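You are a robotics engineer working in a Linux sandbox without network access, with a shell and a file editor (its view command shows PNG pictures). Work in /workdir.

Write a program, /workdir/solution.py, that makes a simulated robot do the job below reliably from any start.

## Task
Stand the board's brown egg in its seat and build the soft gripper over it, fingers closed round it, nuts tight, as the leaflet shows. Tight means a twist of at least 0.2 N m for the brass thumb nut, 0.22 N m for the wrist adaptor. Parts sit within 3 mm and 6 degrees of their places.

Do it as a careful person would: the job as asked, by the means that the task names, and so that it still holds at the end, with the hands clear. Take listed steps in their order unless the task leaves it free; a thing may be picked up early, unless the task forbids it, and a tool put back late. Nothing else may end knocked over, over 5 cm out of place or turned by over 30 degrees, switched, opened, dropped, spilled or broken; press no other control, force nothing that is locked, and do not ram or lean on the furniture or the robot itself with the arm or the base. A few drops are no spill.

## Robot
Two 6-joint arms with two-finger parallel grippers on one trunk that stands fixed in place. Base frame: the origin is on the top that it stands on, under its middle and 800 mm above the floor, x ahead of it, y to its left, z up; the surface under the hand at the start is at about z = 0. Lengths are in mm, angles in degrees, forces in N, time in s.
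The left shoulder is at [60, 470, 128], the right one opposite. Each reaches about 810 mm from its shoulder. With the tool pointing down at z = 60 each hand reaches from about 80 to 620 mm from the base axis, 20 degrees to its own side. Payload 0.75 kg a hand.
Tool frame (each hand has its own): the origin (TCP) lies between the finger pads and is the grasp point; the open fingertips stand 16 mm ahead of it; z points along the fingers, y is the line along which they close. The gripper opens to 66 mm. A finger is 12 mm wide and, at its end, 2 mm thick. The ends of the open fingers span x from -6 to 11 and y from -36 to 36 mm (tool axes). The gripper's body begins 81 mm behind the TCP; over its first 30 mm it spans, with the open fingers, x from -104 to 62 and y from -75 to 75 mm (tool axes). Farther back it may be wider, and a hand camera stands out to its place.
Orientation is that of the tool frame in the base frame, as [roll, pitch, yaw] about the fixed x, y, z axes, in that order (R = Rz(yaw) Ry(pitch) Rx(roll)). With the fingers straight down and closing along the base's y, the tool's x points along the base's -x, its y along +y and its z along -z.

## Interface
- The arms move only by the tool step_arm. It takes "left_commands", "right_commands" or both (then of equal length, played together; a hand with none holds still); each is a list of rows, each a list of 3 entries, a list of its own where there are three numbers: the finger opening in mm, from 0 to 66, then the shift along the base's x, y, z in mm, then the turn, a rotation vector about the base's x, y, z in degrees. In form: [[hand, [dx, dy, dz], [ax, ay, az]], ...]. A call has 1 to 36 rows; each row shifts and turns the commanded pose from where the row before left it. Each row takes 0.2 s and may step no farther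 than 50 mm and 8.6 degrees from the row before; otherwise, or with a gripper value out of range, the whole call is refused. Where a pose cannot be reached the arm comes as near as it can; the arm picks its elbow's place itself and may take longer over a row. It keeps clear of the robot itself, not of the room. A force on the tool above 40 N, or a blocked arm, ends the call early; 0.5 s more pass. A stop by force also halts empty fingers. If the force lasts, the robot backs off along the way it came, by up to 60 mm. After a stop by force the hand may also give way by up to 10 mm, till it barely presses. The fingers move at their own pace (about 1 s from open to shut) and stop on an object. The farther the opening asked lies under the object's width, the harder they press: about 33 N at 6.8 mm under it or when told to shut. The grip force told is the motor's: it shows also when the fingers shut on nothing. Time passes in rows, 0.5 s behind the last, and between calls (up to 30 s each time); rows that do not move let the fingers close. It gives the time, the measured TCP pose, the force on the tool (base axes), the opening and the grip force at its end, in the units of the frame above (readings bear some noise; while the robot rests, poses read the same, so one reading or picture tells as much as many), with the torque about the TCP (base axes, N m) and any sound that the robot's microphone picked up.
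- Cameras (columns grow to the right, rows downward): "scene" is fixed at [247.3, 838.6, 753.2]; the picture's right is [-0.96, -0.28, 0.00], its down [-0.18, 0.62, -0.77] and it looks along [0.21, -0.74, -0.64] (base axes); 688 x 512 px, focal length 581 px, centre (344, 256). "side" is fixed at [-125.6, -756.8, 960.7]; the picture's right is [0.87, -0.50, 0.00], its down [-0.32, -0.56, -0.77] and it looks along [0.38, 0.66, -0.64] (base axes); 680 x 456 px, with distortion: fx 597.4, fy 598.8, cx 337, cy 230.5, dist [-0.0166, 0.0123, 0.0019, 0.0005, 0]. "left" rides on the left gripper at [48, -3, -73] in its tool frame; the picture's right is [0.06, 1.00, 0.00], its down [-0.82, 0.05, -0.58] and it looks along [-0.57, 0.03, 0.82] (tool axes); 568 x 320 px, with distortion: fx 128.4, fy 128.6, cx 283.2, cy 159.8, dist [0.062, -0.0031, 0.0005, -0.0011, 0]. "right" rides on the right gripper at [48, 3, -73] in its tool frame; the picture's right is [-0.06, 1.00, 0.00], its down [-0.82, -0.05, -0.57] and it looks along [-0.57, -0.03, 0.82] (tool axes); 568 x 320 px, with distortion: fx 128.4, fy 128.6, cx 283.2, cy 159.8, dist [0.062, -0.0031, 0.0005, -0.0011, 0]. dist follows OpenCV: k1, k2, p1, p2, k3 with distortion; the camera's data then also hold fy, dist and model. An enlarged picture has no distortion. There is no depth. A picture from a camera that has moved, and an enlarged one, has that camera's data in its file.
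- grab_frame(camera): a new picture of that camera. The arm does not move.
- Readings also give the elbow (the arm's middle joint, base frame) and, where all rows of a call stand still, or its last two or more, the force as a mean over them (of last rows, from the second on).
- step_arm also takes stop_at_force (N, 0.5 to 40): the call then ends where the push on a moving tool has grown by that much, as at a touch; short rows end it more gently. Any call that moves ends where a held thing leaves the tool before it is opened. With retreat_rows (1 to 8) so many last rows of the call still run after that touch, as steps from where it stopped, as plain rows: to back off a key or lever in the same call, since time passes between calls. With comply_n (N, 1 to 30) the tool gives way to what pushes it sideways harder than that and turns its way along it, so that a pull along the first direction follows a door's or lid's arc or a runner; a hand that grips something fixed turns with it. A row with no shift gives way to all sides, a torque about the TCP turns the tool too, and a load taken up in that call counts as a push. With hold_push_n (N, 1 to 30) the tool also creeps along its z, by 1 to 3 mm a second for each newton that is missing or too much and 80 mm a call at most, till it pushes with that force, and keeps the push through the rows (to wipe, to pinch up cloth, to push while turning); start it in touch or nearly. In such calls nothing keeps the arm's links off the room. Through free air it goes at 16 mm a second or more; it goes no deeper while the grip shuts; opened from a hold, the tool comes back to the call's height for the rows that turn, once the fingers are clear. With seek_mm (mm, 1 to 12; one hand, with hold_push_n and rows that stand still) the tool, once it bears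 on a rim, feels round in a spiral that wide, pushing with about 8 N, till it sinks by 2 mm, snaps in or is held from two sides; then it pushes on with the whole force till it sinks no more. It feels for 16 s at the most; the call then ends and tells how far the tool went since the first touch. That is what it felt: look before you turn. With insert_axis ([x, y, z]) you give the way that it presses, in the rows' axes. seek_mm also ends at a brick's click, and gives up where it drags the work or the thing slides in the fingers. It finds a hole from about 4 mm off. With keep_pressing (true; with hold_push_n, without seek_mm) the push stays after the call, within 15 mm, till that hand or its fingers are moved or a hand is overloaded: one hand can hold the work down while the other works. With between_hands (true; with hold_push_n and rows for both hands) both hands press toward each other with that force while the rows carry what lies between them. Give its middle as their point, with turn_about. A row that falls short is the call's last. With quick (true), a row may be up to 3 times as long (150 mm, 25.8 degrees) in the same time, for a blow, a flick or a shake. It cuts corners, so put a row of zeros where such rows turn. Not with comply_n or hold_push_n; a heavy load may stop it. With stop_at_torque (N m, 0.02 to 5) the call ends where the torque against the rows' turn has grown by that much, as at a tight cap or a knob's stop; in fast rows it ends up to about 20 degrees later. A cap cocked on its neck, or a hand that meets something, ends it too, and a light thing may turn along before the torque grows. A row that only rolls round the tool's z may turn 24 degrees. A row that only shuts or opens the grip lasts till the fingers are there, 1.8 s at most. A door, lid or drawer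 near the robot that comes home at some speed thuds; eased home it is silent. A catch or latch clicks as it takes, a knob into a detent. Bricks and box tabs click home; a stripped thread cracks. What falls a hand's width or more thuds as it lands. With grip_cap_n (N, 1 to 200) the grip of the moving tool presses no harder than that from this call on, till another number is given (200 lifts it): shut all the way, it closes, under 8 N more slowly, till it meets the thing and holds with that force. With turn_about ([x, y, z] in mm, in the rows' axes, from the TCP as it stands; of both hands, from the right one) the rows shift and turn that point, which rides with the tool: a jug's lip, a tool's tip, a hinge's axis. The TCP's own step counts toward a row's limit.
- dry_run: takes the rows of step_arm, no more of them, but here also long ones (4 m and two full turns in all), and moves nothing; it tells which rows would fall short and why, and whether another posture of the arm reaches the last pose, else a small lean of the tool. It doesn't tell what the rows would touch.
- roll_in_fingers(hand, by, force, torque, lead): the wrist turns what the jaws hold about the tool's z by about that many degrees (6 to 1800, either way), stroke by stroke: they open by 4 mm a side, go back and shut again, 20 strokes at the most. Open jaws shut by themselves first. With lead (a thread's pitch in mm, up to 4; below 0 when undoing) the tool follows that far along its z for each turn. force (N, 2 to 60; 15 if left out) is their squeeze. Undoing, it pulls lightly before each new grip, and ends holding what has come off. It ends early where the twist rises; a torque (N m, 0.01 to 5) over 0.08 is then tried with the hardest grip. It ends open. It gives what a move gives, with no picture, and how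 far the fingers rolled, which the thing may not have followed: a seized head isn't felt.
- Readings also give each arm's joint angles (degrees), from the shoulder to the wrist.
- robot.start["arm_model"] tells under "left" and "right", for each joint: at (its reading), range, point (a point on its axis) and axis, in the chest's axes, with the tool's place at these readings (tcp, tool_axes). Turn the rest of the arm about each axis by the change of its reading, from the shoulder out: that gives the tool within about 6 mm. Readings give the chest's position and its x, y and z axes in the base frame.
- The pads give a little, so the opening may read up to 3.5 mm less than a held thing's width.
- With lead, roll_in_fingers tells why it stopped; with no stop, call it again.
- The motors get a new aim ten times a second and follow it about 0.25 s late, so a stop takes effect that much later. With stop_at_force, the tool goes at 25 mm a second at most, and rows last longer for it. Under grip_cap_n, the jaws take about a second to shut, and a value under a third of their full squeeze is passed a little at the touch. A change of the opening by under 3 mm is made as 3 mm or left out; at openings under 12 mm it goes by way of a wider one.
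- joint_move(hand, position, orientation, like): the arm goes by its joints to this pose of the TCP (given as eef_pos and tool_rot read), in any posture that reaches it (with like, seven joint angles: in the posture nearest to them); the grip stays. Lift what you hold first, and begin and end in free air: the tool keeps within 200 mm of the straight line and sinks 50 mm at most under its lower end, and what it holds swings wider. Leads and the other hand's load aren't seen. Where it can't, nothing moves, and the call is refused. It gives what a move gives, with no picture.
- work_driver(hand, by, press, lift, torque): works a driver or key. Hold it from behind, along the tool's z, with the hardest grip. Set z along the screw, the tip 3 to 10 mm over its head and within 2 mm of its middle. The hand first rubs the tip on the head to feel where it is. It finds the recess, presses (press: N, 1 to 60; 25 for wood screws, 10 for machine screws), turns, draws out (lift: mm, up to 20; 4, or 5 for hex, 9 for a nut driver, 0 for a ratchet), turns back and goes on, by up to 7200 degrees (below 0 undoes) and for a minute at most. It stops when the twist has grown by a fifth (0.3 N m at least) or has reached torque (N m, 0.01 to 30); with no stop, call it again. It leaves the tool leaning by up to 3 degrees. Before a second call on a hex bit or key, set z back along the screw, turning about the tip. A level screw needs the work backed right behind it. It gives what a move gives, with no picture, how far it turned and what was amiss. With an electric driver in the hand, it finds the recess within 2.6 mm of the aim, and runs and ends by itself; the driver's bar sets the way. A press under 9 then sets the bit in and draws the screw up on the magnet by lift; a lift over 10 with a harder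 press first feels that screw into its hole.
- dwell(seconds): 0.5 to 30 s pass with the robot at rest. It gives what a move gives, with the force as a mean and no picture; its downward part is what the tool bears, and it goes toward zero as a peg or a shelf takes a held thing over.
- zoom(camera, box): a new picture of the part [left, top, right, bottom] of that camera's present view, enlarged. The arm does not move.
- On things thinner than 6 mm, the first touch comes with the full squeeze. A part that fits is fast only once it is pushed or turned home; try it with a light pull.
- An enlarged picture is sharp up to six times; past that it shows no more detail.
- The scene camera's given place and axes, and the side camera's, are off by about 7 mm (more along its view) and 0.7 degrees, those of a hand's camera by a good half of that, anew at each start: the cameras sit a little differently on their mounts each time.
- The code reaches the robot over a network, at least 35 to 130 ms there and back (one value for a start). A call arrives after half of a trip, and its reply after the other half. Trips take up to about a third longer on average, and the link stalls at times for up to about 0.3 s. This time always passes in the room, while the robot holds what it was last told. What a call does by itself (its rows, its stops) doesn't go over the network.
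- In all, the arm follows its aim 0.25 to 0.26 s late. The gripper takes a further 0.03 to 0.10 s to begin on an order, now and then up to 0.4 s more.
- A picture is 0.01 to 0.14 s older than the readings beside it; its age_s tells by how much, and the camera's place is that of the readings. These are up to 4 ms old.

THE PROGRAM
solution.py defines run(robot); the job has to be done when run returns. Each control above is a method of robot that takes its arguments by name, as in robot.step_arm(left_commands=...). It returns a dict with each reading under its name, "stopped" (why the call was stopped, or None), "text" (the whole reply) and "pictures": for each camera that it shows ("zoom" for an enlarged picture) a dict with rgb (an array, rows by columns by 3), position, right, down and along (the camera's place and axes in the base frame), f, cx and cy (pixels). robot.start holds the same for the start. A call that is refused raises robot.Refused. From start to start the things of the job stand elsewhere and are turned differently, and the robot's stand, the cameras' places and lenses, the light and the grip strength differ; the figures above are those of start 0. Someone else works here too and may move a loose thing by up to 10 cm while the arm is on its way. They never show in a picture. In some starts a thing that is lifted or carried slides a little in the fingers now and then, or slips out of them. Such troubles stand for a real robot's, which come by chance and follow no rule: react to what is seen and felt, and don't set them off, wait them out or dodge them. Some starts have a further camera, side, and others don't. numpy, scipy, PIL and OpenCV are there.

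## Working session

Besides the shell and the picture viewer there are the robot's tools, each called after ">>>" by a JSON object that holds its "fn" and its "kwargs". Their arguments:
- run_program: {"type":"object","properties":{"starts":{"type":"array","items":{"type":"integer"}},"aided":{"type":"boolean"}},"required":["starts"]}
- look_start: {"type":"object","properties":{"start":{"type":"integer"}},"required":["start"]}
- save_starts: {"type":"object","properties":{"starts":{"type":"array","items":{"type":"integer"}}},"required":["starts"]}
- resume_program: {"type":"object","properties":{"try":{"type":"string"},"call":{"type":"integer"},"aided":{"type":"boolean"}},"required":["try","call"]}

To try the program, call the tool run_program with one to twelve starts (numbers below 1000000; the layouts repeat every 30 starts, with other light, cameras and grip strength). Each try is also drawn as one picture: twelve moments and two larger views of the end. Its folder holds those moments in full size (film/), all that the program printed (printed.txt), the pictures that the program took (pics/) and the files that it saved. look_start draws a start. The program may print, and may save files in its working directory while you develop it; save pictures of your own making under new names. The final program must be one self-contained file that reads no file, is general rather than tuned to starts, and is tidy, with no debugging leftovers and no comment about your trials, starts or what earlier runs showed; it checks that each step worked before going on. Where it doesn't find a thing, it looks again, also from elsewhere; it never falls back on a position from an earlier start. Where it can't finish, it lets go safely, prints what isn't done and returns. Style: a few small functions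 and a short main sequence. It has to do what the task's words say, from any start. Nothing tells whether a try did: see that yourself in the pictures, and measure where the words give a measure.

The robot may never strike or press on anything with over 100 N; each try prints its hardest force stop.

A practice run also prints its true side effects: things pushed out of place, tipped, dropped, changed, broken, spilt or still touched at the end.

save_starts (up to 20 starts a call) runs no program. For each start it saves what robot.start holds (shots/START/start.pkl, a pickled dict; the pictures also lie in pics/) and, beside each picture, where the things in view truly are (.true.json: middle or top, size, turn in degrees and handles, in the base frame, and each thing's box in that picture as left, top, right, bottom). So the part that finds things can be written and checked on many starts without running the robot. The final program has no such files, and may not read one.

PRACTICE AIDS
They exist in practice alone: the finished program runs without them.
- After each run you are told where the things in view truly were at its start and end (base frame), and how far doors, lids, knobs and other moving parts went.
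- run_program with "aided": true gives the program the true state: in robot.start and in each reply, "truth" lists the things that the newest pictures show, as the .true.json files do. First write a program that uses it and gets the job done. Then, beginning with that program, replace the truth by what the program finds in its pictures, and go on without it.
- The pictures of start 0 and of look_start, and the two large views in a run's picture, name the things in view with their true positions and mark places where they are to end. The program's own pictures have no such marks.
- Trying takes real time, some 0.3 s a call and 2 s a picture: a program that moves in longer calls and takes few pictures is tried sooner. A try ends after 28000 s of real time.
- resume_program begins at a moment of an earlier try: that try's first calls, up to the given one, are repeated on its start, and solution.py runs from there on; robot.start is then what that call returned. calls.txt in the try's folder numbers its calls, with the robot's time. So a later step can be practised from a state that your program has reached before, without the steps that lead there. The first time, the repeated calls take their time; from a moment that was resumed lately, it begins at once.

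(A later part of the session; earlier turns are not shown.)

```bash
cd /workdir; ls runs | tail -12; for s in 188 195; do echo == $s; grep -v '^   see\|holds' runs/055_start$s/log.txt | sed -n '/FIT egg/,$p' | cut -c1-230 | head -110; done
```

```text
055_start180
055_start182
055_start183
055_start184
055_start188
055_start190
055_start193
055_start195
055_start199
055_start204
055_start205
055_start209
== 188
FIT egg 1
    identify ['egg'] 48 evidence 9.5 score 0.83 like 0.94 at [-29.2 267.9  29.8] tilt 1
    identify ['egg'] 2 evidence 9.5 score 0.83 like 0.94 at [-29.3 267.9  29.6] tilt 1
    endwise egg 2 17.6
    endwise egg 2 17.6
confirm egg calls 117-123 t 174 cpu 1.8 [-28.5 268.8  29. ] tilt 0
easiest calls 123-123 t 174 cpu 0.2 egg [-28.5 268.8  29. ] tilt 0 left theta 10 tilt 10 rest None
    pinch 134-136 [-1.1  0.7 -1.8 -0.7 -0.1  0.1] w 40.6 q [ 38.1   0.9 124.   -7.   65.2  -6.2]
pick egg calls 123-136 t 188 cpu 0.7 back 50 width 40.6 off [-1.4 -0.1 -2.  -0.4  0.5  0. ]
   EGG 138 t 190 step_arm tilt 1 [284.0, 314.0, 84.0] -35.0
draw_out calls 136-140 t 190 cpu 0.3 
bring calls 140-149 t 200 cpu 0.8 
   EGG 157 t 204 step_arm tilt 0 [310.0, 48.0, 88.0] -125.0
   EGG 159 t 205 step_arm tilt 1 [311.0, 48.0, 90.0] -125.0
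   EGG 167 t 210 step_arm tilt 0 [311.0, 49.0, 90.0] -124.0
    align 149-170 [-0.1 -0.1  0.   0.5 -0.2  0.1] doubt [0.8 0.6 0.2 1.1 1.6 0.1]
   EGG 172 t 212 step_arm tilt 1 [310.0, 48.0, 83.0] -124.0
   EGG 173 t 213 step_arm tilt 2 [311.0, 48.0, 83.0] -124.0
    press 174 2 {} went [0.4 0.3 0.1] err [ 0.6  0.1 -0.5  0.3 -1.5 -0. ] F [ 3.  -6.6  3.8] mean [3.33, -7.32, 4.04] w 40.6 t 1.7 
nestle calls 149-174 t 214 cpu 1.0 
release calls 174-182 t 221 cpu 0.0 
    endwise egg 2 19.0
MEASURE False sure True est 1.0 dir 108 true 2 doubt [0.7 0.8 0.2 1.7 1.4 0. ] took 3
    misfit 0.1 mm 1.0 deg [ 0.2 -0.6 -0.1 -1.  -0.3  0. ] doubt [0.7 0.8 0.2 1.7 1.4 0. ] stand [-0.1 -0.  -0.1] board [309.8  47.1  -0.1]
    TRUTH inspect seat [-16, -16, 49] y-124 t0; egg [-16, -16, 83] y-124 t2; ring [97, -45, 28] y-76 t0; stand [327, 48, 110] y-90 t0
sits_right egg calls 182-187 t 224 cpu 0.8 True
CHECKPOINT 187 t 224 wall 514 cpu 53 {'step_arm': [112, 290, 212], 'grab_frame': [26, 43, 0], 'zoom': [49, 54, 0]}
    shoulder left h 37 z [-0.5, -0.86, -0.09] x [0.04, 0.08, -1.0]
    pinch 198-200 [-0.2 -1.1  0.   0.6  0.  -0.5] w 39.7 q [  35.2   37.1  100.    83.8   84.  -135.6]
pick egg calls 187-200 t 238 cpu 0.6 back 50 width 39.7 off [ 0.3 -0.2 -1.4 -0.5 -0.5  0.3]
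   EGG 203 t 240 step_arm tilt 3 [313.0, 48.0, 85.0] -124.0
   EGG 204 t 241 step_arm tilt 7 [313.0, 48.0, 84.0] -124.0
   EGG 205 t 242 step_arm tilt 9 [312.0, 48.0, 84.0] -125.0
   EGG 206 t 243 step_arm tilt 12 [313.0, 47.0, 86.0] -125.0
   EGG 207 t 244 step_arm tilt 15 [312.0, 46.0, 85.0] -125.0
   EGG 209 t 245 step_arm tilt 14 [312.0, 47.0, 84.0] -125.0
release calls 209-217 t 252 cpu 0.1 
TILTED
    endwise egg 4 60.5
MEASURE True sure True est 13.8 dir -58 true 14 doubt [0.5 0.5 0.1 1.1 1.1 0.3] took 17
    shoulder left h 37 z [-0.5, -0.86, -0.09] x [0.04, 0.08, -1.0]
   EGG 251 t 295 step_arm tilt 15 [313.0, 46.0, 83.0] -126.0
    pinch 247-251 [-0.4 -0.4 -1.2 -0.3 -0.2  0.1] w 39.7 q [  35.7   35.9   96.8   77.6   81.  -117.5]
pick egg calls 230-251 t 295 cpu 0.8 back 75 width 39.7 off [-1.2  0.1 -0.5  0.1  0.1 -0.3]
   EGG 254 t 297 step_arm tilt 12 [313.0, 45.0, 84.0] -126.0
   EGG 255 t 298 step_arm tilt 9 [313.0, 46.0, 83.0] -126.0
   EGG 256 t 299 step_arm tilt 6 [312.0, 47.0, 83.0] -124.0
   EGG 257 t 300 step_arm tilt 2 [314.0, 48.0, 85.0] -125.0
    align 257-271 [-0.5 -0.4 -0.8 -0.7  0.8  0.1] doubt [1.1 1.7 0.4 3.  1.7 0.1]
   EGG 274 t 309 step_arm tilt 5 [312.0, 47.0, 83.0] -126.0
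release calls 273-279 t 313 cpu 0.0 
stand_up egg calls 230-279 t 313 cpu 1.5 
    endwise egg 3 52.6
MEASURE True sure True est 5.1 dir -86 true 5 doubt [0.9 0.5 0.1 1.  1.8 0.2] took 14
    shoulder left h 40 z [-0.5, -0.86, -0.09] x [0.04, 0.08, -1.0]
   EGG 303 t 344 step_arm tilt 7 [313.0, 46.0, 83.0] -125.0
    pinch 302-303 [-0.1 -1.3  0.6  0.1  0.5 -0.4] w 37.8 q [  35.6   35.4   98.1   79.6   81.6 -127.6]
pick egg calls 290-303 t 344 cpu 0.6 back 50 width 37.8 off [ 0.6 -0.1 -1.  -0.4  0.2  0.4]
   EGG 307 t 348 step_arm tilt 6 [313.0, 45.0, 85.0] -122.0
    align 307-316 [ 0.2 -0.2 -0.1 -0.2  0.5 -0. ] doubt [1.1 1.7 0.5 3.  1.8 0.1]
   EGG 319 t 353 step_arm tilt 8 [312.0, 47.0, 83.0] -122.0
release calls 318-324 t 357 cpu 0.0 
stand_up egg calls 290-324 t 357 cpu 1.2 
    endwise egg 3 46.0
MEASURE True sure True est 7.6 dir -120 true 8 doubt [0.9 0.5 0.1 1.  1.8 0.2] took 13
    shoulder left h 40 z [-0.49, -0.85, -0.17] x [0.09, 0.15, -0.98]
    pinch 347-353 [-1.  -0.2  1.6  0.4 -0.   0.3] w 36.8 q [  37.    30.3   99.3   73.1   74.5 -125.5]
pick egg calls 335-353 t 391 cpu 0.7 back 50 width 36.8 off [ 1.8  0.  -0.6  0.2 -0.4  0.2]
   EGG 358 t 395 step_arm tilt 4 [311.0, 44.0, 87.0] -120.0
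   EGG 362 t 396 step_arm tilt 3 [313.0, 48.0, 86.0] -120.0
    align 358-379 [-0.2 -0.1 -1.  -0.5  0.2 -0.6] doubt [1.  1.7 0.6 3.  1.7 0.1]
   EGG 383 t 409 step_arm tilt 5 [312.0, 47.0, 83.0] -121.0
release calls 382-388 t 413 cpu 0.0 
stand_up egg calls 335-388 t 413 cpu 1.5 
    endwise egg 3 49.7
MEASURE True sure True est 5.5 dir -96 true 5 doubt [0.9 0.5 0.1 1.  1.8 0.2] took 13
    shoulder left h 40 z [-0.5, -0.86, -0.09] x [0.04, 0.08, -1.0]
   EGG 412 t 442 step_arm tilt 7 [313.0, 46.0, 84.0] -122.0
    pinch 411-412 [ 0.3 -1.5 -1.   0.4  0.7 -0.4] w 38.9 q [  35.8   35.2   98.    78.9   80.8 -127.7]
pick egg calls 399-412 t 442 cpu 0.6 back 50 width 38.9 off [-0.8 -0.2 -1.3 -0.5 -0.   0.7]
   EGG 415 t 445 step_arm tilt 6 [312.0, 45.0, 85.0] -121.0
   EGG 416 t 446 step_arm tilt 4 [310.0, 45.0, 86.0] -121.0
   EGG 422 t 448 step_arm tilt 3 [312.0, 48.0, 83.0] -121.0
   EGG 425 t 451 step_arm tilt 4 [312.0, 48.0, 84.0] -121.0
    align 416-431 [-0.4 -0.3 -0.5  0.7  0.9  0.3] doubt [1.1 1.8 0.5 3.1 1.9 0.1]
   EGG 434 t 456 step_arm tilt 5 [312.0, 47.0, 83.0] -121.0
release calls 433-439 t 460 cpu 0.0 
stand_up egg calls 399-439 t 460 cpu 1.1 
    endwise egg 3 52.2
MEASURE True sure True est 5.1 dir -128 true 5 doubt [0.9 0.5 0.1 1.  1.8 0.1] took 13
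    shoulder left h 40 z [-0.49, -0.85, -0.17] x [0.09, 0.15, -0.98]
    pinch 462-466 [ 0.1 -0.3 -0.6  0.1 -0.1 -0.7] w 37.4 q [  36.3   32.2   98.8   75.    77.1 -128.4]
pick egg calls 450-466 t 493 cpu 0.7 back 50 width 37.4 off [-0.5 -0.2 -0.3 -0.7 -0.1 -0.1]
   EGG 470 t 496 step_arm tilt 3 [312.0, 46.0, 86.0] -121.0
    align 470-479 [ 0.3 -0.4  0.1  0.  -0.9 -0.5] doubt [1.1 1.8 0.7 3.1 1.9 0.1]
   EGG 482 t 502 step_arm tilt 6 [312.0, 47.0, 83.0] -122.0
release calls 481-487 t 506 cpu 0.0 
stand_up egg calls 450-487 t 506 cpu 1.3 
PRINT 487 Once more: the egg still leans.
    at persist > <lambda> > right_egg
    TRUTH setback seat [-16, -16, 49] y-123 t0; egg [-16, -17, 83] y-122 t6; ring [96, -46, 28] y-76 t0; stand [328, 48, 110] y-91 t0
    regain True board [309.9  46.4  -0.2] stand [ 0.8 -0.1 -0.6] F [array([ 1.1, -1.4, -4.3]), array([3.7, 1.2, 5.1])]
recover calls 487-493 t 506 cpu 0.4 
    endwise egg 3 45.3
MEASURE True sure True est 6.8 dir -94 true 6 doubt [0.9 0.5 0.1 1.  1.8 0.2] took 12
    shoulder left h 37 z [-0.49, -0.85, -0.17] x [0.09, 0.15, -0.98]
    pinch 515-516 [-0.   0.4 -0.9  0.1 -0.4  1.6] w 38.3 q [  36.4   31.5   99.9   75.    75.1 -124.5]
pick egg calls 504-516 t 532 cpu 0.7 back 50 width 38.3 off [-0.8  0.4  0.   1.6 -0.3 -0. ]
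   EGG 517 t 533 step_arm tilt 7 [311.0, 47.0, 83.0] -120.0
   EGG 520 t 536 step_arm tilt 5 [312.0, 45.0, 85.0] -120.0
== 195
FIT egg 1
    identify ['egg'] 48 evidence 9.5 score 0.85 like 0.90 at [-79.6 257.9  30.8] tilt 2
    identify ['egg'] 2 evidence 9.5 score 0.85 like 0.90 at [-79.5 258.   30.9] tilt 2
    endwise egg 2 16.3
    endwise egg 2 16.3
confirm egg calls 119-125 t 172 cpu 1.4 [-80.2 258.6  29.8] tilt 0
easiest calls 125-125 t 172 cpu 0.1 egg [-80.2 258.6  29.8] tilt 0 left theta 10 tilt 10 rest None
    pinch 136-137 [ 0.2 -0.   0.2  0.9  0.1 -0.1] w 40.3 q [ 38.8   1.4 122.2  -3.6  66.8  -6.8]
pick egg calls 125-137 t 188 cpu 0.7 back 50 width 40.3 off [ 0.6  0.1  0.2  0.5 -0.7 -0. ]
   EGG 139 t 189 step_arm tilt 2 [283.0, 304.0, 85.0] -89.0
draw_out calls 137-141 t 190 cpu 0.3 
bring calls 141-149 t 200 cpu 1.0 
   EGG 153 t 202 step_arm tilt 1 [359.0, 50.0, 86.0] 61.0
   EGG 155 t 203 step_arm tilt 2 [361.0, 50.0, 94.0] 61.0
   EGG 157 t 205 step_arm tilt 1 [361.0, 50.0, 90.0] 61.0
   EGG 164 t 208 step_arm tilt 2 [360.0, 49.0, 91.0] 60.0
    align 149-167 [-0.1 -0.4  0.9 -1.1  0.2 -0.1] doubt [0.6 0.7 0.4 1.4 1.4 0.1]
   EGG 168 t 209 step_arm tilt 1 [359.0, 48.0, 85.0] 61.0
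    press 171 2 {} went [ 0.3 -0.1  0.2] err [-0.5  0.4 -0.6  0.1  0.8  0.5] F [ 4.2 -5.4  5.2] mean [3.27, -5.5, 3.43] w 40.2 t 1.8 
nestle calls 149-171 t 213 cpu 1.0 
release calls 171-179 t 220 cpu 0.0 
    endwise egg 3 46.1
MEASURE False sure True est 1.5 dir -126 true 1 doubt [0.8 0.5 0.1 1.1 1.5 0. ] took 8
    misfit 0.1 mm 1.5 deg [ 0.5  0.5  0.   1.2 -0.9 -0. ] doubt [0.8 0.5 0.1 1.1 1.5 0. ] stand [ 0.3 -0.  -0. ] board [359.8  50.7   0.1]
    TRUTH inspect seat [-15, -16, 49] y22 t0; egg [-15, -16, 83] y61 t1; stand [376, 49, 110] y-90 t0
sits_right egg calls 179-187 t 228 cpu 1.2 True
CHECKPOINT 187 t 228 wall 422 cpu 57 {'step_arm': [109, 211, 216], 'grab_frame': [29, 49, 0], 'zoom': [49, 49, 0]}
    shoulder left h 37 z [-0.5, -0.87, 0.0] x [-0.0, -0.0, -1.0]
   EGG 204 t 245 step_arm tilt 3 [360.0, 48.0, 84.0] 58.0
    pinch 198-204 [ 0.8  0.4 -0.4 -0.  -0.1 -1.3] w 38.4 q [  30.5   44.3   87.8   85.8   89.7 -133.3]
pick egg calls 187-204 t 245 cpu 0.9 back 50 width 38.4 off [-0.4 -0.3  0.8 -1.3 -0.  -0.1]
   EGG 207 t 248 step_arm tilt 6 [360.0, 49.0, 83.0] 57.0
   EGG 208 t 248 step_arm tilt 8 [360.0, 49.0, 84.0] 57.0
   EGG 209 t 249 step_arm tilt 11 [359.0, 48.0, 85.0] 57.0
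   EGG 210 t 250 step_arm tilt 13 [359.0, 47.0, 86.0] 57.0
   EGG 211 t 251 step_arm tilt 14 [359.0, 47.0, 85.0] 57.0
   EGG 212 t 251 step_arm tilt 13 [360.0, 47.0, 84.0] 57.0
   EGG 214 t 253 step_arm tilt 15 [362.0, 48.0, 83.0] 55.0
release calls 213-221 t 258 cpu 0.1 
TILTED
    endwise egg 4 83.0
MEASURE True sure True est 13.5 dir -44 true 15 doubt [0.6 0.5 0.1 0.9 1.3 0.3] took 12
    shoulder left h 37 z [-0.5, -0.86, -0.09] x [0.04, 0.08, -1.0]
   EGG 255 t 297 step_arm tilt 13 [359.0, 47.0, 84.0] 48.0
    pinch 249-255 [-7.2 -6.9  0.4  0.7  1.  -1.5] w 39.6 q [  32.1   43.    84.7   80.8   86.5 -113.2]
pick egg calls 233-255 t 297 cpu 1.0 back 75 width 39.6 off [ 1.2 -0.5 -9.7 -1.6 -0.1  1. ]
   EGG 258 t 299 step_arm tilt 11 [359.0, 46.0, 87.0] 47.0
   EGG 259 t 300 step_arm tilt 7 [358.0, 47.0, 84.0] 48.0
   EGG 260 t 301 step_arm tilt 5 [358.0, 47.0, 84.0] 48.0
   EGG 261 t 301 step_arm tilt 3 [359.0, 48.0, 85.0] 48.0
   EGG 262 t 302 step_arm tilt 2 [358.0, 48.0, 85.0] 48.0
   EGG 269 t 306 step_arm tilt 3 [361.0, 48.0, 87.0] 48.0
    align 262-273 [ 0.1 -0.4  0.8 -0.1 -0.6  0.2] doubt [1.1 1.7 0.4 3.  1.9 0.1]
   EGG 276 t 309 step_arm tilt 4 [361.0, 49.0, 83.0] 48.0
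release calls 276-282 t 314 cpu 0.0 
stand_up egg calls 233-282 t 314 cpu 1.7 
    endwise egg 3 34.6
MEASURE True sure True est 4.6 dir -135 true 4 doubt [1.2 0.7 0.2 1.3 2.4 0.2] took 16
    shoulder left h 40 z [-0.5, -0.86, -0.09] x [0.04, 0.08, -1.0]
    pinch 304-306 [-0.1 -0.7 -0.8 -0.  -0.2 -0.3] w 37.4 q [  31.2   39.5   89.3   80.6   83.4 -131.1]
pick egg calls 293-306 t 345 cpu 0.7 back 50 width 37.4 off [-0.7 -0.  -0.8 -0.2 -0.1 -0.2]
   EGG 310 t 348 step_arm tilt 2 [358.0, 47.0, 87.0] 48.0
    align 310-319 [-0.3 -0.1  0.4  0.2  0.1 -0. ] doubt [1.1 1.9 0.5 3.1 1.9 0.1]
   EGG 323 t 354 step_arm tilt 4 [361.0, 49.0, 83.0] 48.0
release calls 322-328 t 358 cpu 0.0 
stand_up egg calls 293-328 t 358 cpu 1.2 
    endwise egg 3 49.8
MEASURE False sure True est 4.1 dir -89 true 4 doubt [1.2 0.6 0.2 1.3 2.4 0.2] took 16
RIGHTED 4
    shoulder left h 37 z [-0.5, -0.87, 0.0] x [-0.0, -0.0, -1.0]
    pinch 350-356 [ 0.3  1.  -1.1  0.3  0.1 -1.1] w 39.1 q [  30.6   43.6   87.4   84.2   88.3 -129.3]
pick egg calls 339-356 t 391 cpu 0.8 back 50 width 39.1 off [-1.  -0.3  0.9 -1.1 -0.2  0.3]
   EGG 359 t 394 step_arm tilt 6 [361.0, 48.0, 85.0] 48.0
   EGG 360 t 394 step_arm tilt 10 [362.0, 48.0, 86.0] 47.0
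   EGG 361 t 395 step_arm tilt 13 [362.0, 49.0, 84.0] 47.0
   EGG 364 t 398 step_arm tilt 14 [362.0, 48.0, 83.0] 47.0
release calls 363-369 t 401 cpu 0.0 
TILTED
    endwise egg 4 76.9
MEASURE True sure True est 12.6 dir -54 true 14 doubt [0.7 0.4 0.1 0.9 1.3 0.3] took 12
    shoulder left h 37 z [-0.5, -0.86, -0.09] x [0.04, 0.08, -1.0]
   EGG 400 t 437 step_arm tilt 13 [362.0, 48.0, 83.0] 48.0
    pinch 397-400 [ 0.1 -1.7  0.4 -1.3 -0.5 -0.2] w 38.4 q [  31.2   41.7   86.1   80.1   85.2 -117.2]
pick egg calls 381-400 t 437 cpu 0.9 back 75 width 38.4 off [ 0.2  0.1 -0.8 -0.1  0.9 -1.2]
   EGG 402 t 438 step_arm tilt 14 [362.0, 48.0, 83.0] 47.0
   EGG 403 t 439 step_arm tilt 11 [361.0, 48.0, 84.0] 47.0
   EGG 404 t 440 step_arm tilt 7 [360.0, 46.0, 85.0] 48.0
   EGG 405 t 441 step_arm tilt 5 [362.0, 49.0, 84.0] 48.0
   EGG 406 t 441 step_arm tilt 2 [361.0, 48.0, 84.0] 48.0
    align 406-414 [-0.2  0.3  0.2 -0.8  0.7  0.6] doubt [1.2 1.9 0.4 3.3 2.  0.1]
   EGG 415 t 444 step_arm tilt 1 [361.0, 50.0, 85.0] 48.0
   EGG 416 t 445 step_arm tilt 2 [362.0, 50.0, 84.0] 48.0
   EGG 418 t 447 step_arm tilt 4 [361.0, 49.0, 83.0] 48.0
release calls 417-423 t 451 cpu 0.0 
stand_up egg calls 381-423 t 451 cpu 1.4 
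    endwise egg 3 51.7
MEASURE False sure True est 4.0 dir -107 true 4 doubt [1.2 0.7 0.2 1.3 2.4 0.2] took 16
RIGHTED 4
    shoulder left h 37 z [-0.5, -0.87, 0.0] x [-0.0, -0.0, -1.0]
    pinch 445-447 [-0.1 -1.3  0.   1.   0.1 -0.9] w 39.0 q [  31.    42.9   87.5   83.8   87.2 -129.8]
pick egg calls 434-447 t 482 cpu 0.6 back 50 width 39.0 off [ 0.3 -0.3 -1.8 -0.9 -0.8  0.6]
   EGG 451 t 485 step_arm tilt 7 [361.0, 50.0, 84.0] 49.0
   EGG 452 t 486 step_arm tilt 12 [360.0, 49.0, 85.0] 49.0
   EGG 455 t 488 step_arm tilt 14 [359.0, 48.0, 83.0] 49.0
release calls 454-462 t 494 cpu 0.0 
TILTED
    endwise egg 4 49.4
MEASURE True sure True est 13.8 dir -163 true 14 doubt [0.6 0.5 0.1 0.9 1.2 0.2] took 11
    shoulder left h 41 z [0.91, -0.0, -0.42] x [0.42, -0.0, 0.91]
    pinch 485-491 [ 0.5 -1.4  1.6  0.5  0.2  1.2] w 35.8 q [ 80.   35.5  97.2 -88.9  76.2 -53.5]
```

```bash
cd /workdir; sed -n 1,75p dev/hooks.py | cut -c1-260; cat src/h_parts.py | sed -n 1,110p
```

```text
# ---- development aids
import pickle, os, time as _time
def overlay(view, items, scale=1, colour=(0,255,0)):
    im = cv2.resize(view.rgb, None, fx=scale, fy=scale, interpolation=cv2.INTER_CUBIC)
    for k,(shape, T, owner) in enumerate(items):
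        uv = np.round((view.marks(shape, T, owner).pixels + .5) * scale - .5).astype(int)
        im[uv[:,1].clip(0,im.shape[0]-1), uv[:,0].clip(0,im.shape[1]-1)] = colour[k] if isinstance(colour,list) else colour
    return im
class Fake:
    def __init__(s, start): s.start = start
import sys, io
_G = globals()
class _P(pickle.Pickler):
    def persistent_id(s, o):
        if isinstance(o, Shape):
            for k, v in _G.items():
                if v is o and k.isupper(): return k
        if type(o).__name__ == 'Kind':
            return 'KIND:' + o.name
        if o is _G.get('_ROBOT', _P): return 'ROBOT'
class _U(pickle.Unpickler):
    def persistent_load(s, k):
        if k.startswith('KIND:'): return KINDS[k[5:]]
        return _G.get('_ROBOT') if k == 'ROBOT' else _G[k]
    def find_class(s, m, n):
        if m == 'SOL': return _G[n]
        return super().find_class(m, n)
def _vget(s):
    d = dict(s.__dict__); d['image'] = None; d['maps'] = {}; d['rgb'] = cv2.imencode('.png', s.rgb)[1]; return d
def _vset(s, d):
    s.__dict__.update(d); s.rgb = cv2.imdecode(s.rgb, 1); s.image = cv2.GaussianBlur(np.sqrt(s.rgb.astype(np.float32) + 4) * 16, (0, 0), .8)
View.__getstate__, View.__setstate__ = _vget, _vset
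import types
_M = sys.modules['SOL'] = types.ModuleType('SOL')
for _k, _v in list(_G.items()):
    if isinstance(_v, type) and _v.__module__ in (View.__module__, 'SOL') and not _k.startswith('_'):
        setattr(_M, _k, _v)
for _v in list(vars(_M).values()):
    if isinstance(_v, type): _v.__module__ = 'SOL'
def save(obj, name):
    with open(name, 'wb') as f: _P(f).dump(obj)
def load(name):
    with open(name, 'rb') as f: return _U(f).load()
np.set_printoptions(suppress=True, linewidth=190, precision=1)
_LOG = []
def log(*a):
    if not _LOG: _LOG.append(open('log.txt', 'a'))
    _LOG[0].write(' '.join(map(str, a)) + '\n'); _LOG[0].flush()
WALL = {}; _KEYS = set(); _T0 = _time.time()
class Spy:
    """Counts calls and keeps the last reply."""
    def __init__(s, robot, n=0): s.r, s.n, s.start, s.Refused, s.last, s.time = robot, n, robot.start, robot.Refused, None, 0
    def __getattr__(s, k):
        def call(**kw):
            t = _time.time(); r = getattr(s.r, k)(**kw); w = WALL.setdefault(k, [0, 0, 0]); w[0] += 1; w[1] += _time.time() - t; w[2] += r.get('time', s.time) - (s.time or r.get('time', 0)); s.n += 1; s.last = r; s.time = r.get('time', s.time)
            if r.get('truth'):
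                s.__dict__['truth'] = r['truth']; th = r['truth']; th = th.get('things', []) if isinstance(th, dict) else th
                for t in th:
                    if t.get('name') == 'test egg' and t['centre'][2] > 70 and t.get('tilt', 0) != _G.get('_TILT'):
                        _G['_TILT'] = t.get('tilt', 0); log('   EGG', s.n, 't %.0f' % s.time, k, 'tilt', _G['_TILT'], t['centre'], t['yaw'])
            for key in r:
                if 'sound' in key or 'heard' in key: log('   SOUND', s.n, key, r[key])
            if 'truth' not in k and k == 'step_arm' and not any('sound' in key or 'heard' in key for key in r):
                for line in r.get('text', '').split('\n'):
                    if any(w in line for w in ('crack', 'thud', 'click', 'heard', 'sound')): log('   SOUND', s.n, line[:150])
            return r
        return call
_send = Arm.send
def _spied_send(s, path, *a, **k):
    q0 = s.q.copy(); r = _send(s, path, *a, **k); goal = np.reshape(path, (-1, 6))[-1]
    if r or abs(goal - s.q).max() > 4.5 or _G.get('VERBOSE', 0) > 2:
        log('   send', s.robot.n, s.name, len(np.reshape(path, (-1, 6))), 'rows from', q0, 'to', goal, 'miss', s.q - goal, 'F', s.force, r, s.robot.last['text'][:400].replace('\n', ' | ') if abs(goal - s.q).max() > 5 else '')
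    return r
Arm.send = _spied_send
def shot(view, things, tag=''):
# ------------------------------------------------------------------------------------------- loose parts

PINCH = np.array([4.1, 0, 15.25])
ANY_WAY = swing(Z, directions(48))
FACE_UP = combine(swing(Z, np.r_[[Z], np.c_[arc(.4, 0, 288, step=72), np.ones(5)]]), about(Z, np.arange(0, 120, 12)))
FALLEN = combine(combine(about(Z, np.arange(0, 360, 15)), about(Y, [75, 90, 105])), about(Z, [0, 90, 180, 270]))
ASKEW = combine(about(Z, np.arange(0, 360, 7.5)), about(X, [0, -8, 8, -16, 16, -25, 25]))
ROUND, THREEFOLD, ALL_ROUND = about(Z, np.arange(0, 360, 15)), about(Z, [0, 120, 240]), np.arange(-180, 180, 10)


def pinches(points, leans, depth=4, spins=(0,), cost=0):
    """Tool poses that close along y on these points, leaning from straight above, each with a cost."""
    tools, costs = [], []
    for rank, point in enumerate(points):
        for lean in leans:
            past = depth * max(abs(np.sin(np.radians(lean))), .25)
            tools.append(about(Z, spins) @ pose((0, 180 - lean, 0), point) @ pose(at=past * Z - PINCH))
            costs += [cost + .6 * rank] * len(spins)
    return [(np.vstack(tools), np.array(costs))]


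def face_pinches(height):
    """Tool poses that close on the two ends of a round part, whose middle is at this height."""
    (tools, costs), = pinches(np.outer((0, 4, -4), X), [0], spins=(0, 180), cost=2)
    return [(along(Z, height) @ about(X, 90) @ tools, costs)]


def finger_pinches():
    """A finger is best held by its head, so that the hand's camera sees that from the side. The barb may do."""
    (tools, costs), = pinches([7 * Z, 10 * Z], range(-70, 71, 10), spins=(0, 90, 180, 270))
    costs = costs + (3 - angle((tools @ GAZE)[:, :3, 3], Z) / 15).clip(0)
    return [(tools, costs)] + pinches([27 * Z], range(-50, 51, 10), spins=range(0, 360, 15), cost=12)


class Kind:
    """What parts of one kind look like, and how they can be held.

    They are spotted as patches of a tint. A token is what tells their two ends apart. A part that is less than
    caught mm from its place stays there when it is let go.
    """

    def __init__(self, name, shape, count, tint, patch, width, squeeze, grips, caught, symmetry=ROUND, poses=None,
                 token=None, soft=False):
        self.name, self.shape, self.count, self.tint, self.patch = name, shape, count, tint, patch
        self.width, self.squeeze, self.caught, self.symmetry = width, squeeze, caught, symmetry
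        self.token, self.soft, self.round, self.gape, self.ajar = token, soft, len(symmetry) > 3, width + 11, width + 5
        self.grips, self.costs = map(np.concatenate, zip(*grips))
        self.waist, self.size = .46 * min(shape.points[:, 2].max(), 33), 30 if shape is FINGER else shape.radius
        self.poses = (ANY_WAY if self.round else FACE_UP) @ pose(at=-shape.middle) if poses is None else poses

    def doubt(self, shift, turn):
        return loose(self.shape.middle, shift, np.broadcast_to(turn, 3) * (1, 1, not self.round))

    def girth(self, grip):
        """The width on which a grip closes."""
        if self.shape is not FINGER:
            return self.width if abs(grip[2, 1]) < .7 else np.ptp(self.shape.points[:, 2])
        return 8 if move(grip, PINCH)[2] > 16 else abs(grip[:2, 1]) @ (21.4, 27)


KINDS = {kind.name: kind for kind in [
    Kind('palm', PALM, 1, 'white', 32, 18, 200, pinches([19 * Z], range(-45, 46, 15), spins=range(0, 120, 15)), 10,
         THREEFOLD),
    Kind('manifold', MANIFOLD, 1, 'white', 22, 22, 200, pinches([(32, 0, 6), (32, 0, 8)], range(-40, 41, 10)), 7,
         THREEFOLD),
    Kind('egg', EGG, 2, 'shell', 24, 43, 15, pinches([26 * Z], [*ALL_ROUND, 75, 85], 5), 3, token=EGG),
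    Kind('seat', SEAT, 1, 'black', 19, 36, 10, pinches(np.outer((20, 23, 16), Z), [*ALL_ROUND, 65, 75]), 5,
         token=SEAT_FOOT, soft=True),
    Kind('adaptor', ADAPTOR, 1, 'metal', 21, 42, 22, pinches(np.outer((13, 22), Z), ALL_ROUND), 9.5),
    Kind('coupling', COUPLING, 1, 'blue', 9, 16, 200, pinches(np.outer((19, 21), Z), ALL_ROUND, 3.5), 7),
    Kind('nut', NUT, 3, 'brass', 12, 25.5, 32, pinches(np.outer((10, 11.5, 8.5), Z), ALL_ROUND, 3.5) + face_pinches(7.5), 9.5),
    Kind('ring', RING, 3, 'blue', 8, 16, 3, pinches(np.outer((5, 6.5, 7.5), Z), ALL_ROUND, 3) + face_pinches(5), 11,
         np.r_[ROUND, ROUND @ pivot(5 * Z, about(X, 180))], soft=True),
    Kind('finger', FINGER, 3, 'brass', 8, 27, 200, finger_pinches(), 14, pose()[None], FALLEN @ along(Z, -25),
         soft=True)]}


class Part(Thing):
    def __init__(self, cell, kind, T):
        super().__init__(kind.shape, T)
        self.kind, self.site, self.sure, self.hops, self.rescues = kind, None, False, 0, 0
        self.placed = False
        self.lay(cell, T, kind.doubt(3, 5))

    def lay(self, cell, T, doubt):
        """Counts the part among those that lie loose, at this pose."""
        self.parent = cell.support(move(T, self.shape.middle))
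        self.local = inv(self.parent.world()) @ T
        cell.parts.append(cell.belief.reset(self, doubt))

    def centre(self):
        return move(self.world(), self.shape.middle)

    def drift(self, scale):
        """A held part may slide or turn between the fingers. A fitted one has only a little play."""
        if not isinstance(self.parent, Arm):
            return self.kind.doubt(*scale * np.array((.1, .1) if self.placed else (.8, 1.5)))
        keep = np.diag([1, 1, 1, 1, 1, not self.kind.round]) * scale
        return keep @ loose(inv(self.local) @ pose(at=PINCH), (1.2, .2, 1.2), (2, 4, 2)) @ keep


def spots_near(cell, centre, reach, step):
    """Points on table, mat and board round a point, as far as things may lie."""
    spots = grid(rect(-320, 320, -420, 420), step)
    on_board = within(BOARD_EDGE, move(inv(cell.board.world()) @ cell.mat.world(), spots))
    spots[:, 2] = np.select([on_board, within(MAT_EDGE, spots)], [0, -8], -23)
    spots = move(cell.mat.world(), spots)
    return spots[norm((spots - centre)[:, :2], axis=1) < reach]
```

```bash
cd /workdir; for s in 188 195 205 209; do echo == $s; grep -v '^   see\|holds' runs/055_start$s/log.txt | grep -B14 -A8 -m1 'stand_up.*SETBACK' | cut -c1-230; done; grep -h 'MEASURE\|TILTED' runs/055_start*/log.txt | awk '{print $1,$2,$6,$8,$10}' | tr '\n' ';'
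```

```text
== 188
    endwise egg 3 45.3
MEASURE True sure True est 6.8 dir -94 true 6 doubt [0.9 0.5 0.1 1.  1.8 0.2] took 12
    shoulder left h 37 z [-0.49, -0.85, -0.17] x [0.09, 0.15, -0.98]
    pinch 515-516 [-0.   0.4 -0.9  0.1 -0.4  1.6] w 38.3 q [  36.4   31.5   99.9   75.    75.1 -124.5]
pick egg calls 504-516 t 532 cpu 0.7 back 50 width 38.3 off [-0.8  0.4  0.   1.6 -0.3 -0. ]
   EGG 517 t 533 step_arm tilt 7 [311.0, 47.0, 83.0] -120.0
   EGG 520 t 536 step_arm tilt 5 [312.0, 45.0, 85.0] -120.0
   EGG 525 t 538 step_arm tilt 1 [313.0, 46.0, 84.0] -119.0
   EGG 526 t 539 step_arm tilt 5 [311.0, 45.0, 84.0] -119.0
   EGG 531 t 541 step_arm tilt 1 [312.0, 47.0, 83.0] -118.0
   EGG 534 t 544 step_arm tilt 2 [312.0, 46.0, 83.0] -119.0
   EGG 535 t 545 step_arm tilt 4 [312.0, 45.0, 84.0] -119.0
   EGG 538 t 547 step_arm tilt 15 [309.0, 40.0, 86.0] -119.0
   STOP 538 stopped in row 1 (left hand): the held thing left the tool; the commanded pose is now the measured one
stand_up egg calls 504-538 SETBACK the left hand met something
PRINT 538 Once more: the left hand met something.
    at persist > <lambda> > right_egg > stand_up > align > align > settle > lead
    TRUTH setback seat [-17, -17, 51] y-123 t7; egg [-19, -23, 86] y-119 t15; ring [96, -45, 28] y-76 t0; stand [328, 47, 110] y-91 t0
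   EGG 540 t 547 grab_frame tilt 16 [308.0, 39.0, 86.0] -119.0
   EGG 541 t 547 zoom tilt 17 [309.0, 39.0, 86.0] -119.0
   EGG 543 t 547 grab_frame tilt 19 [310.0, 38.0, 86.0] -119.0
    regain True board [309.9  46.5  -0.2] stand [ 0.9 -0.2 -0.6] F [array([ 0.4,  0.4, -0.9]), array([3.7, 1.2, 5.1])]
   EGG 545 t 549 step_arm tilt 18 [310.0, 38.0, 86.0] -119.0
== 195
   EGG 452 t 486 step_arm tilt 12 [360.0, 49.0, 85.0] 49.0
   EGG 455 t 488 step_arm tilt 14 [359.0, 48.0, 83.0] 49.0
release calls 454-462 t 494 cpu 0.0 
TILTED
    endwise egg 4 49.4
MEASURE True sure True est 13.8 dir -163 true 14 doubt [0.6 0.5 0.1 0.9 1.2 0.2] took 11
    shoulder left h 41 z [0.91, -0.0, -0.42] x [0.42, -0.0, 0.91]
    pinch 485-491 [ 0.5 -1.4  1.6  0.5  0.2  1.2] w 35.8 q [ 80.   35.5  97.2 -88.9  76.2 -53.5]
pick egg calls 474-491 t 528 cpu 0.4 back 50 width 35.8 off [-1.8 -0.3  0.1 -1.3  0.2  0. ]
   EGG 494 t 532 step_arm tilt 15 [360.0, 45.0, 83.0] 55.0
   EGG 495 t 533 step_arm tilt 13 [361.0, 46.0, 83.0] 54.0
   EGG 496 t 533 step_arm tilt 9 [364.0, 47.0, 84.0] 54.0
   EGG 497 t 535 step_arm tilt 20 [374.0, 51.0, 87.0] 70.0
   STOP 497 stopped in row 1 (left hand): the held thing left the tool; the commanded pose is now the measured one
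stand_up egg calls 474-497 SETBACK the left hand met something
PRINT 497 Once more: the left hand met something.
    at persist > <lambda> > right_egg > stand_up > glide > lead
    TRUTH setback seat [-14, -15, 51] y26 t10; egg [-3, -13, 87] y70 t20; stand [377, 48, 110] y-90 t0
   EGG 498 t 535 grab_frame tilt 21 [375.0, 51.0, 87.0] 70.0
   EGG 501 t 535 zoom tilt 20 [375.0, 51.0, 87.0] 70.0
    regain True board [360.7  50.4   0. ] stand [-0.2 -0.6 -0.2] F [array([-1. , -2.6,  1. ]), array([3.4, 1.5, 3.8])]
unload calls 503-504 t 537 cpu 0.0 
recover calls 497-504 t 537 cpu 0.4 
== 205
   EGG 352 t 399 step_arm tilt 11 [361.0, -54.0, 85.0] 152.0
   EGG 353 t 400 step_arm tilt 12 [362.0, -52.0, 83.0] 153.0
release calls 354-360 t 406 cpu 0.0 
TILTED
    endwise egg 3 76.3
MEASURE True sure True est 11.1 dir -1 true 12 doubt [1.  0.6 0.2 1.1 2.1 0.2] took 10
    shoulder right h 40 z [0.98, -0.0, -0.17] x [0.17, -0.0, 0.98]
    pinch 383-385 [ 1.1  0.4 -1.8  0.1 -0.5 -0.2] w 37.8 q [ 76.1  31.7 100.  -85.2  70.2 -54.9]
pick egg calls 372-385 t 434 cpu 1.0 back 50 width 37.8 off [ 1.8  0.1 -1.1  0.2 -0.5 -0.1]
   EGG 389 t 437 step_arm tilt 9 [364.0, -52.0, 85.0] 152.0
   EGG 390 t 438 step_arm tilt 6 [363.0, -52.0, 84.0] 152.0
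   EGG 394 t 439 step_arm tilt 2 [359.0, -51.0, 89.0] 152.0
    press 396 1 {} went [-0.3 -1.  -0.3] err [-2.5  0.5  7.8 -0.6  1.4 -0.9] F [-0.9 -4.6  5.3] mean [-0.34, -2.85, 5.24] w 37.8 t 3.0 
    lead 396 right bearing [15.9 15.9  1.9  1.9] F [-0.9 -4.6  5.3] q [ 77.9  36.   99.8 -92.6  79.3 -49. ]
stand_up egg calls 372-396 SETBACK the right hand met something
PRINT 396 Once more: the right hand met something.
    at persist > <lambda> > right_egg > stand_up > align > align > settle > lead
    TRUTH setback seat [-16, -16, 49] y-99 t0; egg [-18, -16, 90] y152 t2; coupling [-106, -16, 30] y-126 t88; stand [376, -51, 110] y-90 t0
    regain True board [364.9 -47.7   0.2] stand [0.3 0.6 0. ] F [array([2.6, 0. , 3.1]), array([-0.9, -4.6,  5.3])]
   EGG 404 t 445 step_arm tilt 7 [361.0, -51.0, 83.0] 151.0
release calls 403-409 t 449 cpu 0.0 
unload calls 402-409 t 449 cpu 0.0 
recover calls 396-409 t 449 cpu 0.4 
== 209
   EGG 401 t 460 step_arm tilt 14 [309.0, 49.0, 83.0] 133.0
    pinch 400-401 [-0.2 -1.8 -0.6  0.1 -0.   0.3] w 36.0 q [ 84.2  30.5 104.  -83.5  75.9 -46.5]
pick egg calls 389-401 t 460 cpu 0.5 back 50 width 36.0 off [ 0.6 -0.1 -0.1 -0.4 -0.   0.1]
   EGG 404 t 463 step_arm tilt 13 [309.0, 48.0, 83.0] 136.0
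   EGG 405 t 464 step_arm tilt 11 [310.0, 49.0, 84.0] 136.0
   EGG 406 t 465 step_arm tilt 7 [312.0, 48.0, 85.0] 137.0
   EGG 407 t 465 step_arm tilt 6 [313.0, 49.0, 85.0] 137.0
   EGG 408 t 466 step_arm tilt 5 [314.0, 49.0, 85.0] 136.0
   EGG 412 t 468 step_arm tilt 6 [313.0, 49.0, 84.0] 135.0
   EGG 413 t 468 step_arm tilt 7 [313.0, 50.0, 84.0] 135.0
   EGG 415 t 470 step_arm tilt 6 [313.0, 50.0, 84.0] 136.0
   EGG 420 t 475 step_arm tilt 7 [318.0, 47.0, 85.0] 140.0
   EGG 421 t 477 step_arm tilt 10 [320.0, 44.0, 86.0] 139.0
   STOP 421 stopped in row 1 (left hand): the held thing left the tool; the commanded pose is now the measured one
stand_up egg calls 389-421 SETBACK the left hand met something
PRINT 421 Once more: the left hand met something.
    at persist > <lambda> > right_egg > stand_up > align > align > settle > lead
    TRUTH setback seat [-14, -17, 52] y-71 t11; egg [-7, -21, 86] y139 t10; nut [107, -13, 30] y-86 t0; stand [327, 49, 110] y-90 t0
    regain True board [311.4  49.7  -0.1] stand [-0.4  0.2 -0.1] F [array([-0.1,  1.5, -0.6]), array([ 3.3, -1.6,  3.5])]
unload calls 427-428 t 479 cpu 0.0 
recover calls 421-428 t 479 cpu 0.4 
   EGG 431 t 482 step_arm tilt 1 [310.0, 49.0, 83.0] 141.0
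MEASURE True sure False est 123.9 dir -1 true 1 doubt [2.2 2.2 0.6 5.  5.  0. ] took 13
MEASURE False 2.7 175 2;TILTED    ;MEASURE True 15.9 122 16;MEASURE False 1.1 -80 1;TILTED    ;MEASURE True 15.7 155 16;MEASURE False 1.0 136 1;TILTED    ;MEASURE True 14.0 107 15;MEASURE False 0.9 -102 1;MEASURE False 0.2 -16 1;TILTED    ;MEASURE True 11.4 -23 13;MEASURE False 1.7 95 2;TILTED    ;MEASURE True 13.9 31 15;MEASURE False 0.1 153 1;TILTED    ;MEASURE True 12.8 87 13;MEASURE False 2.3 -128 2;MEASURE False 2.9 -57 2;TILTED    ;MEASURE True 15.1 -99 16;MEASURE False 0.9 -122 0;TILTED    ;MEASURE True 11.9 -120 12;MEASURE False 0.7 83 1;TILTED    ;MEASURE True 12.1 141 12;MEASURE False 0.4 1 1;MEASURE False 1.4 -69 2;TILTED    ;MEASURE True 14.0 -84 14;MEASURE False 3.7 -71 3;TILTED    ;MEASURE True 11.8 127 13;MEASURE False 1.8 -53 2;TILTED    ;MEASURE True 14.9 -131 15;MEASURE False 2.8 -77 2;MEASURE False 1.0 108 2;TILTED    ;MEASURE True 13.8 -58 14;MEASURE True 5.1 -86 5;MEASURE True 7.6 -120 8;MEASURE True 5.5 -96 5;MEASURE True 5.1 -128 5;MEASURE True 6.8 -94 6;MEASURE True 105.0 -179 8;MEASURE False 1.0 -172 1;TILTED    ;MEASURE True 15.2 141 16;MEASURE False 2.4 -101 2;TILTED    ;MEASURE True 11.0 -67 12;MEASURE False 1.1 -109 0;TILTED    ;MEASURE True 15.0 -84 15;MEASURE False 1.9 -173 2;MEASURE False 1.0 152 1;TILTED    ;MEASURE True 16.3 105 17;MEASURE False 0.5 106 1;TILTED    ;MEASURE True 17.9 -1 19;MEASURE False 1.3 97 2;TILTED    ;MEASURE True 15.8 164 17;MEASURE False 1.6 -115 2;MEASURE False 1.5 -126 1;TILTED    ;MEASURE True 13.5 -44 15;MEASURE True 4.6 -135 4;MEASURE False 4.1 -89 4;TILTED    ;MEASURE True 12.6 -54 14;MEASURE False 4.0 -107 4;TILTED    ;MEASURE True 13.8 -163 14;MEASURE True 115.2 -1 8;MEASURE True 115.2 -1 8;MEASURE False 0.6 -176 1;TILTED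    ;MEASURE True 11.8 152 12;MEASURE False 4.1 14 5;TILTED    ;MEASURE True 13.4 128 13;MEASURE False 3.0 -63 3;TILTED    ;MEASURE True 12.2 -71 13;MEASURE False 3.5 -55 3;MEASURE False 1.9 -70 1;TILTED    ;MEASURE True 13.3 100 14;MEASURE False 1.7 56 2;TILTED    ;MEASURE True 14.0 -158 14;MEASURE False 2.7 -87 2;TILTED    ;MEASURE True 15.5 145 16;MEASURE False 2.4 -73 2;MEASURE False 0.7 -119 0;TILTED    ;MEASURE True 10.7 45 11;MEASURE False 3.1 -108 3;TILTED    ;MEASURE True 11.1 -1 12;MEASURE True 6.7 -4 7;MEASURE False 2.2 -121 2;MEASURE False 1.5 95 2;TILTED    ;MEASURE True 13.3 15 14;MEASURE False 0.7 -38 2;TILTED    ;MEASURE True 12.3 115 13;MEASURE False 0.8 -140 0;TILTED    ;MEASURE True 14.4 164 15;MEASURE True 123.9 -1 1;MEASURE True 123.9 -1 1;
```

```bash
cd /workdir; sed -n 110,228p src/h_parts.py; grep -n 'EGG\b\|^EGG\|SEAT' src/b_shapes.py | head -20
```

```text
def proposals(kind, views, spots):
    """The places, best first, where the views show patches of a kind's tint and size."""
    centres = spots + min(kind.patch, kind.shape.middle[2]) * Z
    shown = [view.shows(spots + 14 * Z) for view in views]
    scores = sum(seen * view.patches(kind.tint, centres, kind.patch) for view, seen in zip(views, shown))
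    scores = scores / (np.sum(shown, 0) + .4)
    while scores.max() > .1:
        best = centres[scores.argmax()]
        yield best
        scores[norm(centres - best, axis=1) < 1.8 * kind.patch] = 0


def best_views(views, centre, count=3):
    """The few views that show a point best, from different sides."""
    probes, chosen = centre + 6 * directions(9), []
    views = [(view, view.shows(probes).mean()) for view in views]
    for _ in range(count):
        worth = [seen * scale_of([view], centre) ** .5 * min([40] + [
            angle(view.pose[:3, 3] - centre, other.pose[:3, 3] - centre) for other in chosen]) for view, seen in views]
        if max(worth) > .1:
            chosen.append(views[np.argmax(worth)][0])
    return chosen


def candidates(cell, kind, views, spots, count):
    """Fits of a kind in the likeliest places, best first."""
    views, found = [cell.refresh(view) for view in views], []
    for centre in islice(proposals(kind, views, spots), count):
        chosen = best_views(views, centre)
        if chosen:
            found.append(identify(kind.shape, kind.poses, centre, chosen))
    return sorted(found, key=lambda item: -item[0])


def search(cell, views, spots):
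    """Adds the parts that are still unaccounted for, as far as these views show them."""
    for kind in KINDS.values():
        missing = kind.count - sum(part.kind is kind for part in cell.parts)
        refuted, found = [place for other, place in cell.refuted if other is kind], []
        for evidence, fit, _ in candidates(cell, kind, views, spots, (missing + 3 + len(refuted[-3:])) * (missing > 0)):
            centre = move(fit.pose, kind.shape.middle)
            found.append((evidence * .4 ** sum(norm(centre - place) < 12 for place in refuted), centre, fit.pose))
        for evidence, centre, T in sorted(found, key=lambda item: -item[0]):
            apart = all(norm(centre - part.centre()) > .6 * (kind.patch + part.kind.patch) for part in cell.parts)
            if missing and evidence > .8 and apart:
                Part(cell, kind, T)
                missing -= 1


def end_for_end(kind, T):
    return T @ pivot(kind.shape.middle, about(X, 180))


def endwise(part, views):
    """How much better the views agree with a part as it is believed to lie than with the same part end for end."""
    kind, total = part.kind, 0
    if kind.token is None:
        return np.inf
    for view in views:
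        for sign, T in ((1, part.world()), (-1, end_for_end(kind, part.world()))):
            T = refine(kind.shape, T, kind.doubt(2, 2), [view], part).pose
            fit = refine(kind.token, T, kind.doubt(.3, .3), [view], part, (1.5, 1))
            total += sign * (fit.score - .5) * fit.seen
    return total


def strike_off(cell, part):
    cell.parts.remove(part)
    cell.refuted.append((part.kind, part.centre()))


def level(cell, part):
    """A round part that nearly stands on one of its ends does so exactly."""
    axis = part.local[:3, 2]
    if part.kind.round and abs(axis[2]) > .99 and part.centre()[2] < BOARD_TOP + part.shape.radius + 3:
        part.local = pivot(move(part.local, part.shape.middle), swing(axis, np.sign(axis[2]) * Z)) @ part.local
        cell.belief.reset(part, part.kind.doubt(1, .7))


def best_fit(cell, kind, views, centre, poses=()):
    """The best fit of a kind near a point, also in these likely poses, and how much it looks like that kind."""
    found = candidates(cell, kind, views, spots_near(cell, centre, 15 + kind.patch, 2), 2)
    found.append(identify(kind.shape, pose(at=-centre) @ poses if len(poses) else kind.poses, centre, views))
    return max(found, key=lambda item: item[0])[1:]


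def is_coupling(cell, ring, views):
    """The coupling's collar looks like a ring. Tells whether that is what was fitted, and notes it if so."""
    kind, centre = KINDS['coupling'], move(ring.pose, RING.middle)
    fit, _ = best_fit(cell, kind, views, centre)
    merits = [(other.score - .5) * other.seen ** .5 for other in (fit, ring)]
    if merits[0] < merits[1] or norm(move(fit.pose, COUPLING.middle) - centre) > 14:
        return False
    cell.parts[:] = [part for part in cell.parts if part.kind is not kind]
    Part(cell, kind, fit.pose)
    return True


def confirm(cell, part):
    """Looks at a loose part closely from two sides, or more if its ends look alike. If it isn't there, it is struck off."""
    kind, T, centre, views = part.kind, part.world(), part.centre(), []
    strike_off(cell, part)
    for _ in range(2):
        views.append(cell.examine(centre, kind.size + 18, views))
    fit, likeness = best_fit(cell, kind, views, centre, np.array([T, end_for_end(kind, T)]))
    if kind.shape is RING and (is_coupling(cell, fit, views) or fit.score < .64) or fit.score < .52 or likeness < .3:
        raise Setback(f'the {kind.name} is not where it was seen')
    cell.refuted.pop()
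    part.lay(cell, fit.pose, kind.doubt(1.5, 2.5))
    while len(views) < 5 and abs(endwise(part, views)) < 8:
        views.append(cell.examine(centre, kind.size + 18, views, [part]))
    if endwise(part, views) < 0:
        part.local = end_for_end(kind, part.local)
    cell.observe(part, views[-1])
    level(cell, part)
    part.sure = True


157:SPARE_EGG, BEHIND_RACK = (-61, 358), rect(124, 190, -290, -60)
241:EGG, PALM, MANIFOLD, FINGER = egg_shape(), palm_shape(), manifold_shape(), finger_shape()
242:SEAT = Shape().rod(17.9, 0, 27.9, 'black').hole(16.5, 27.9, 1).hole(5.2, 0, -1).done()
243:SEAT_FOOT = Shape().block(arc(17.9), 0, 27.9).hole(5.2, 0, -1).done()
```

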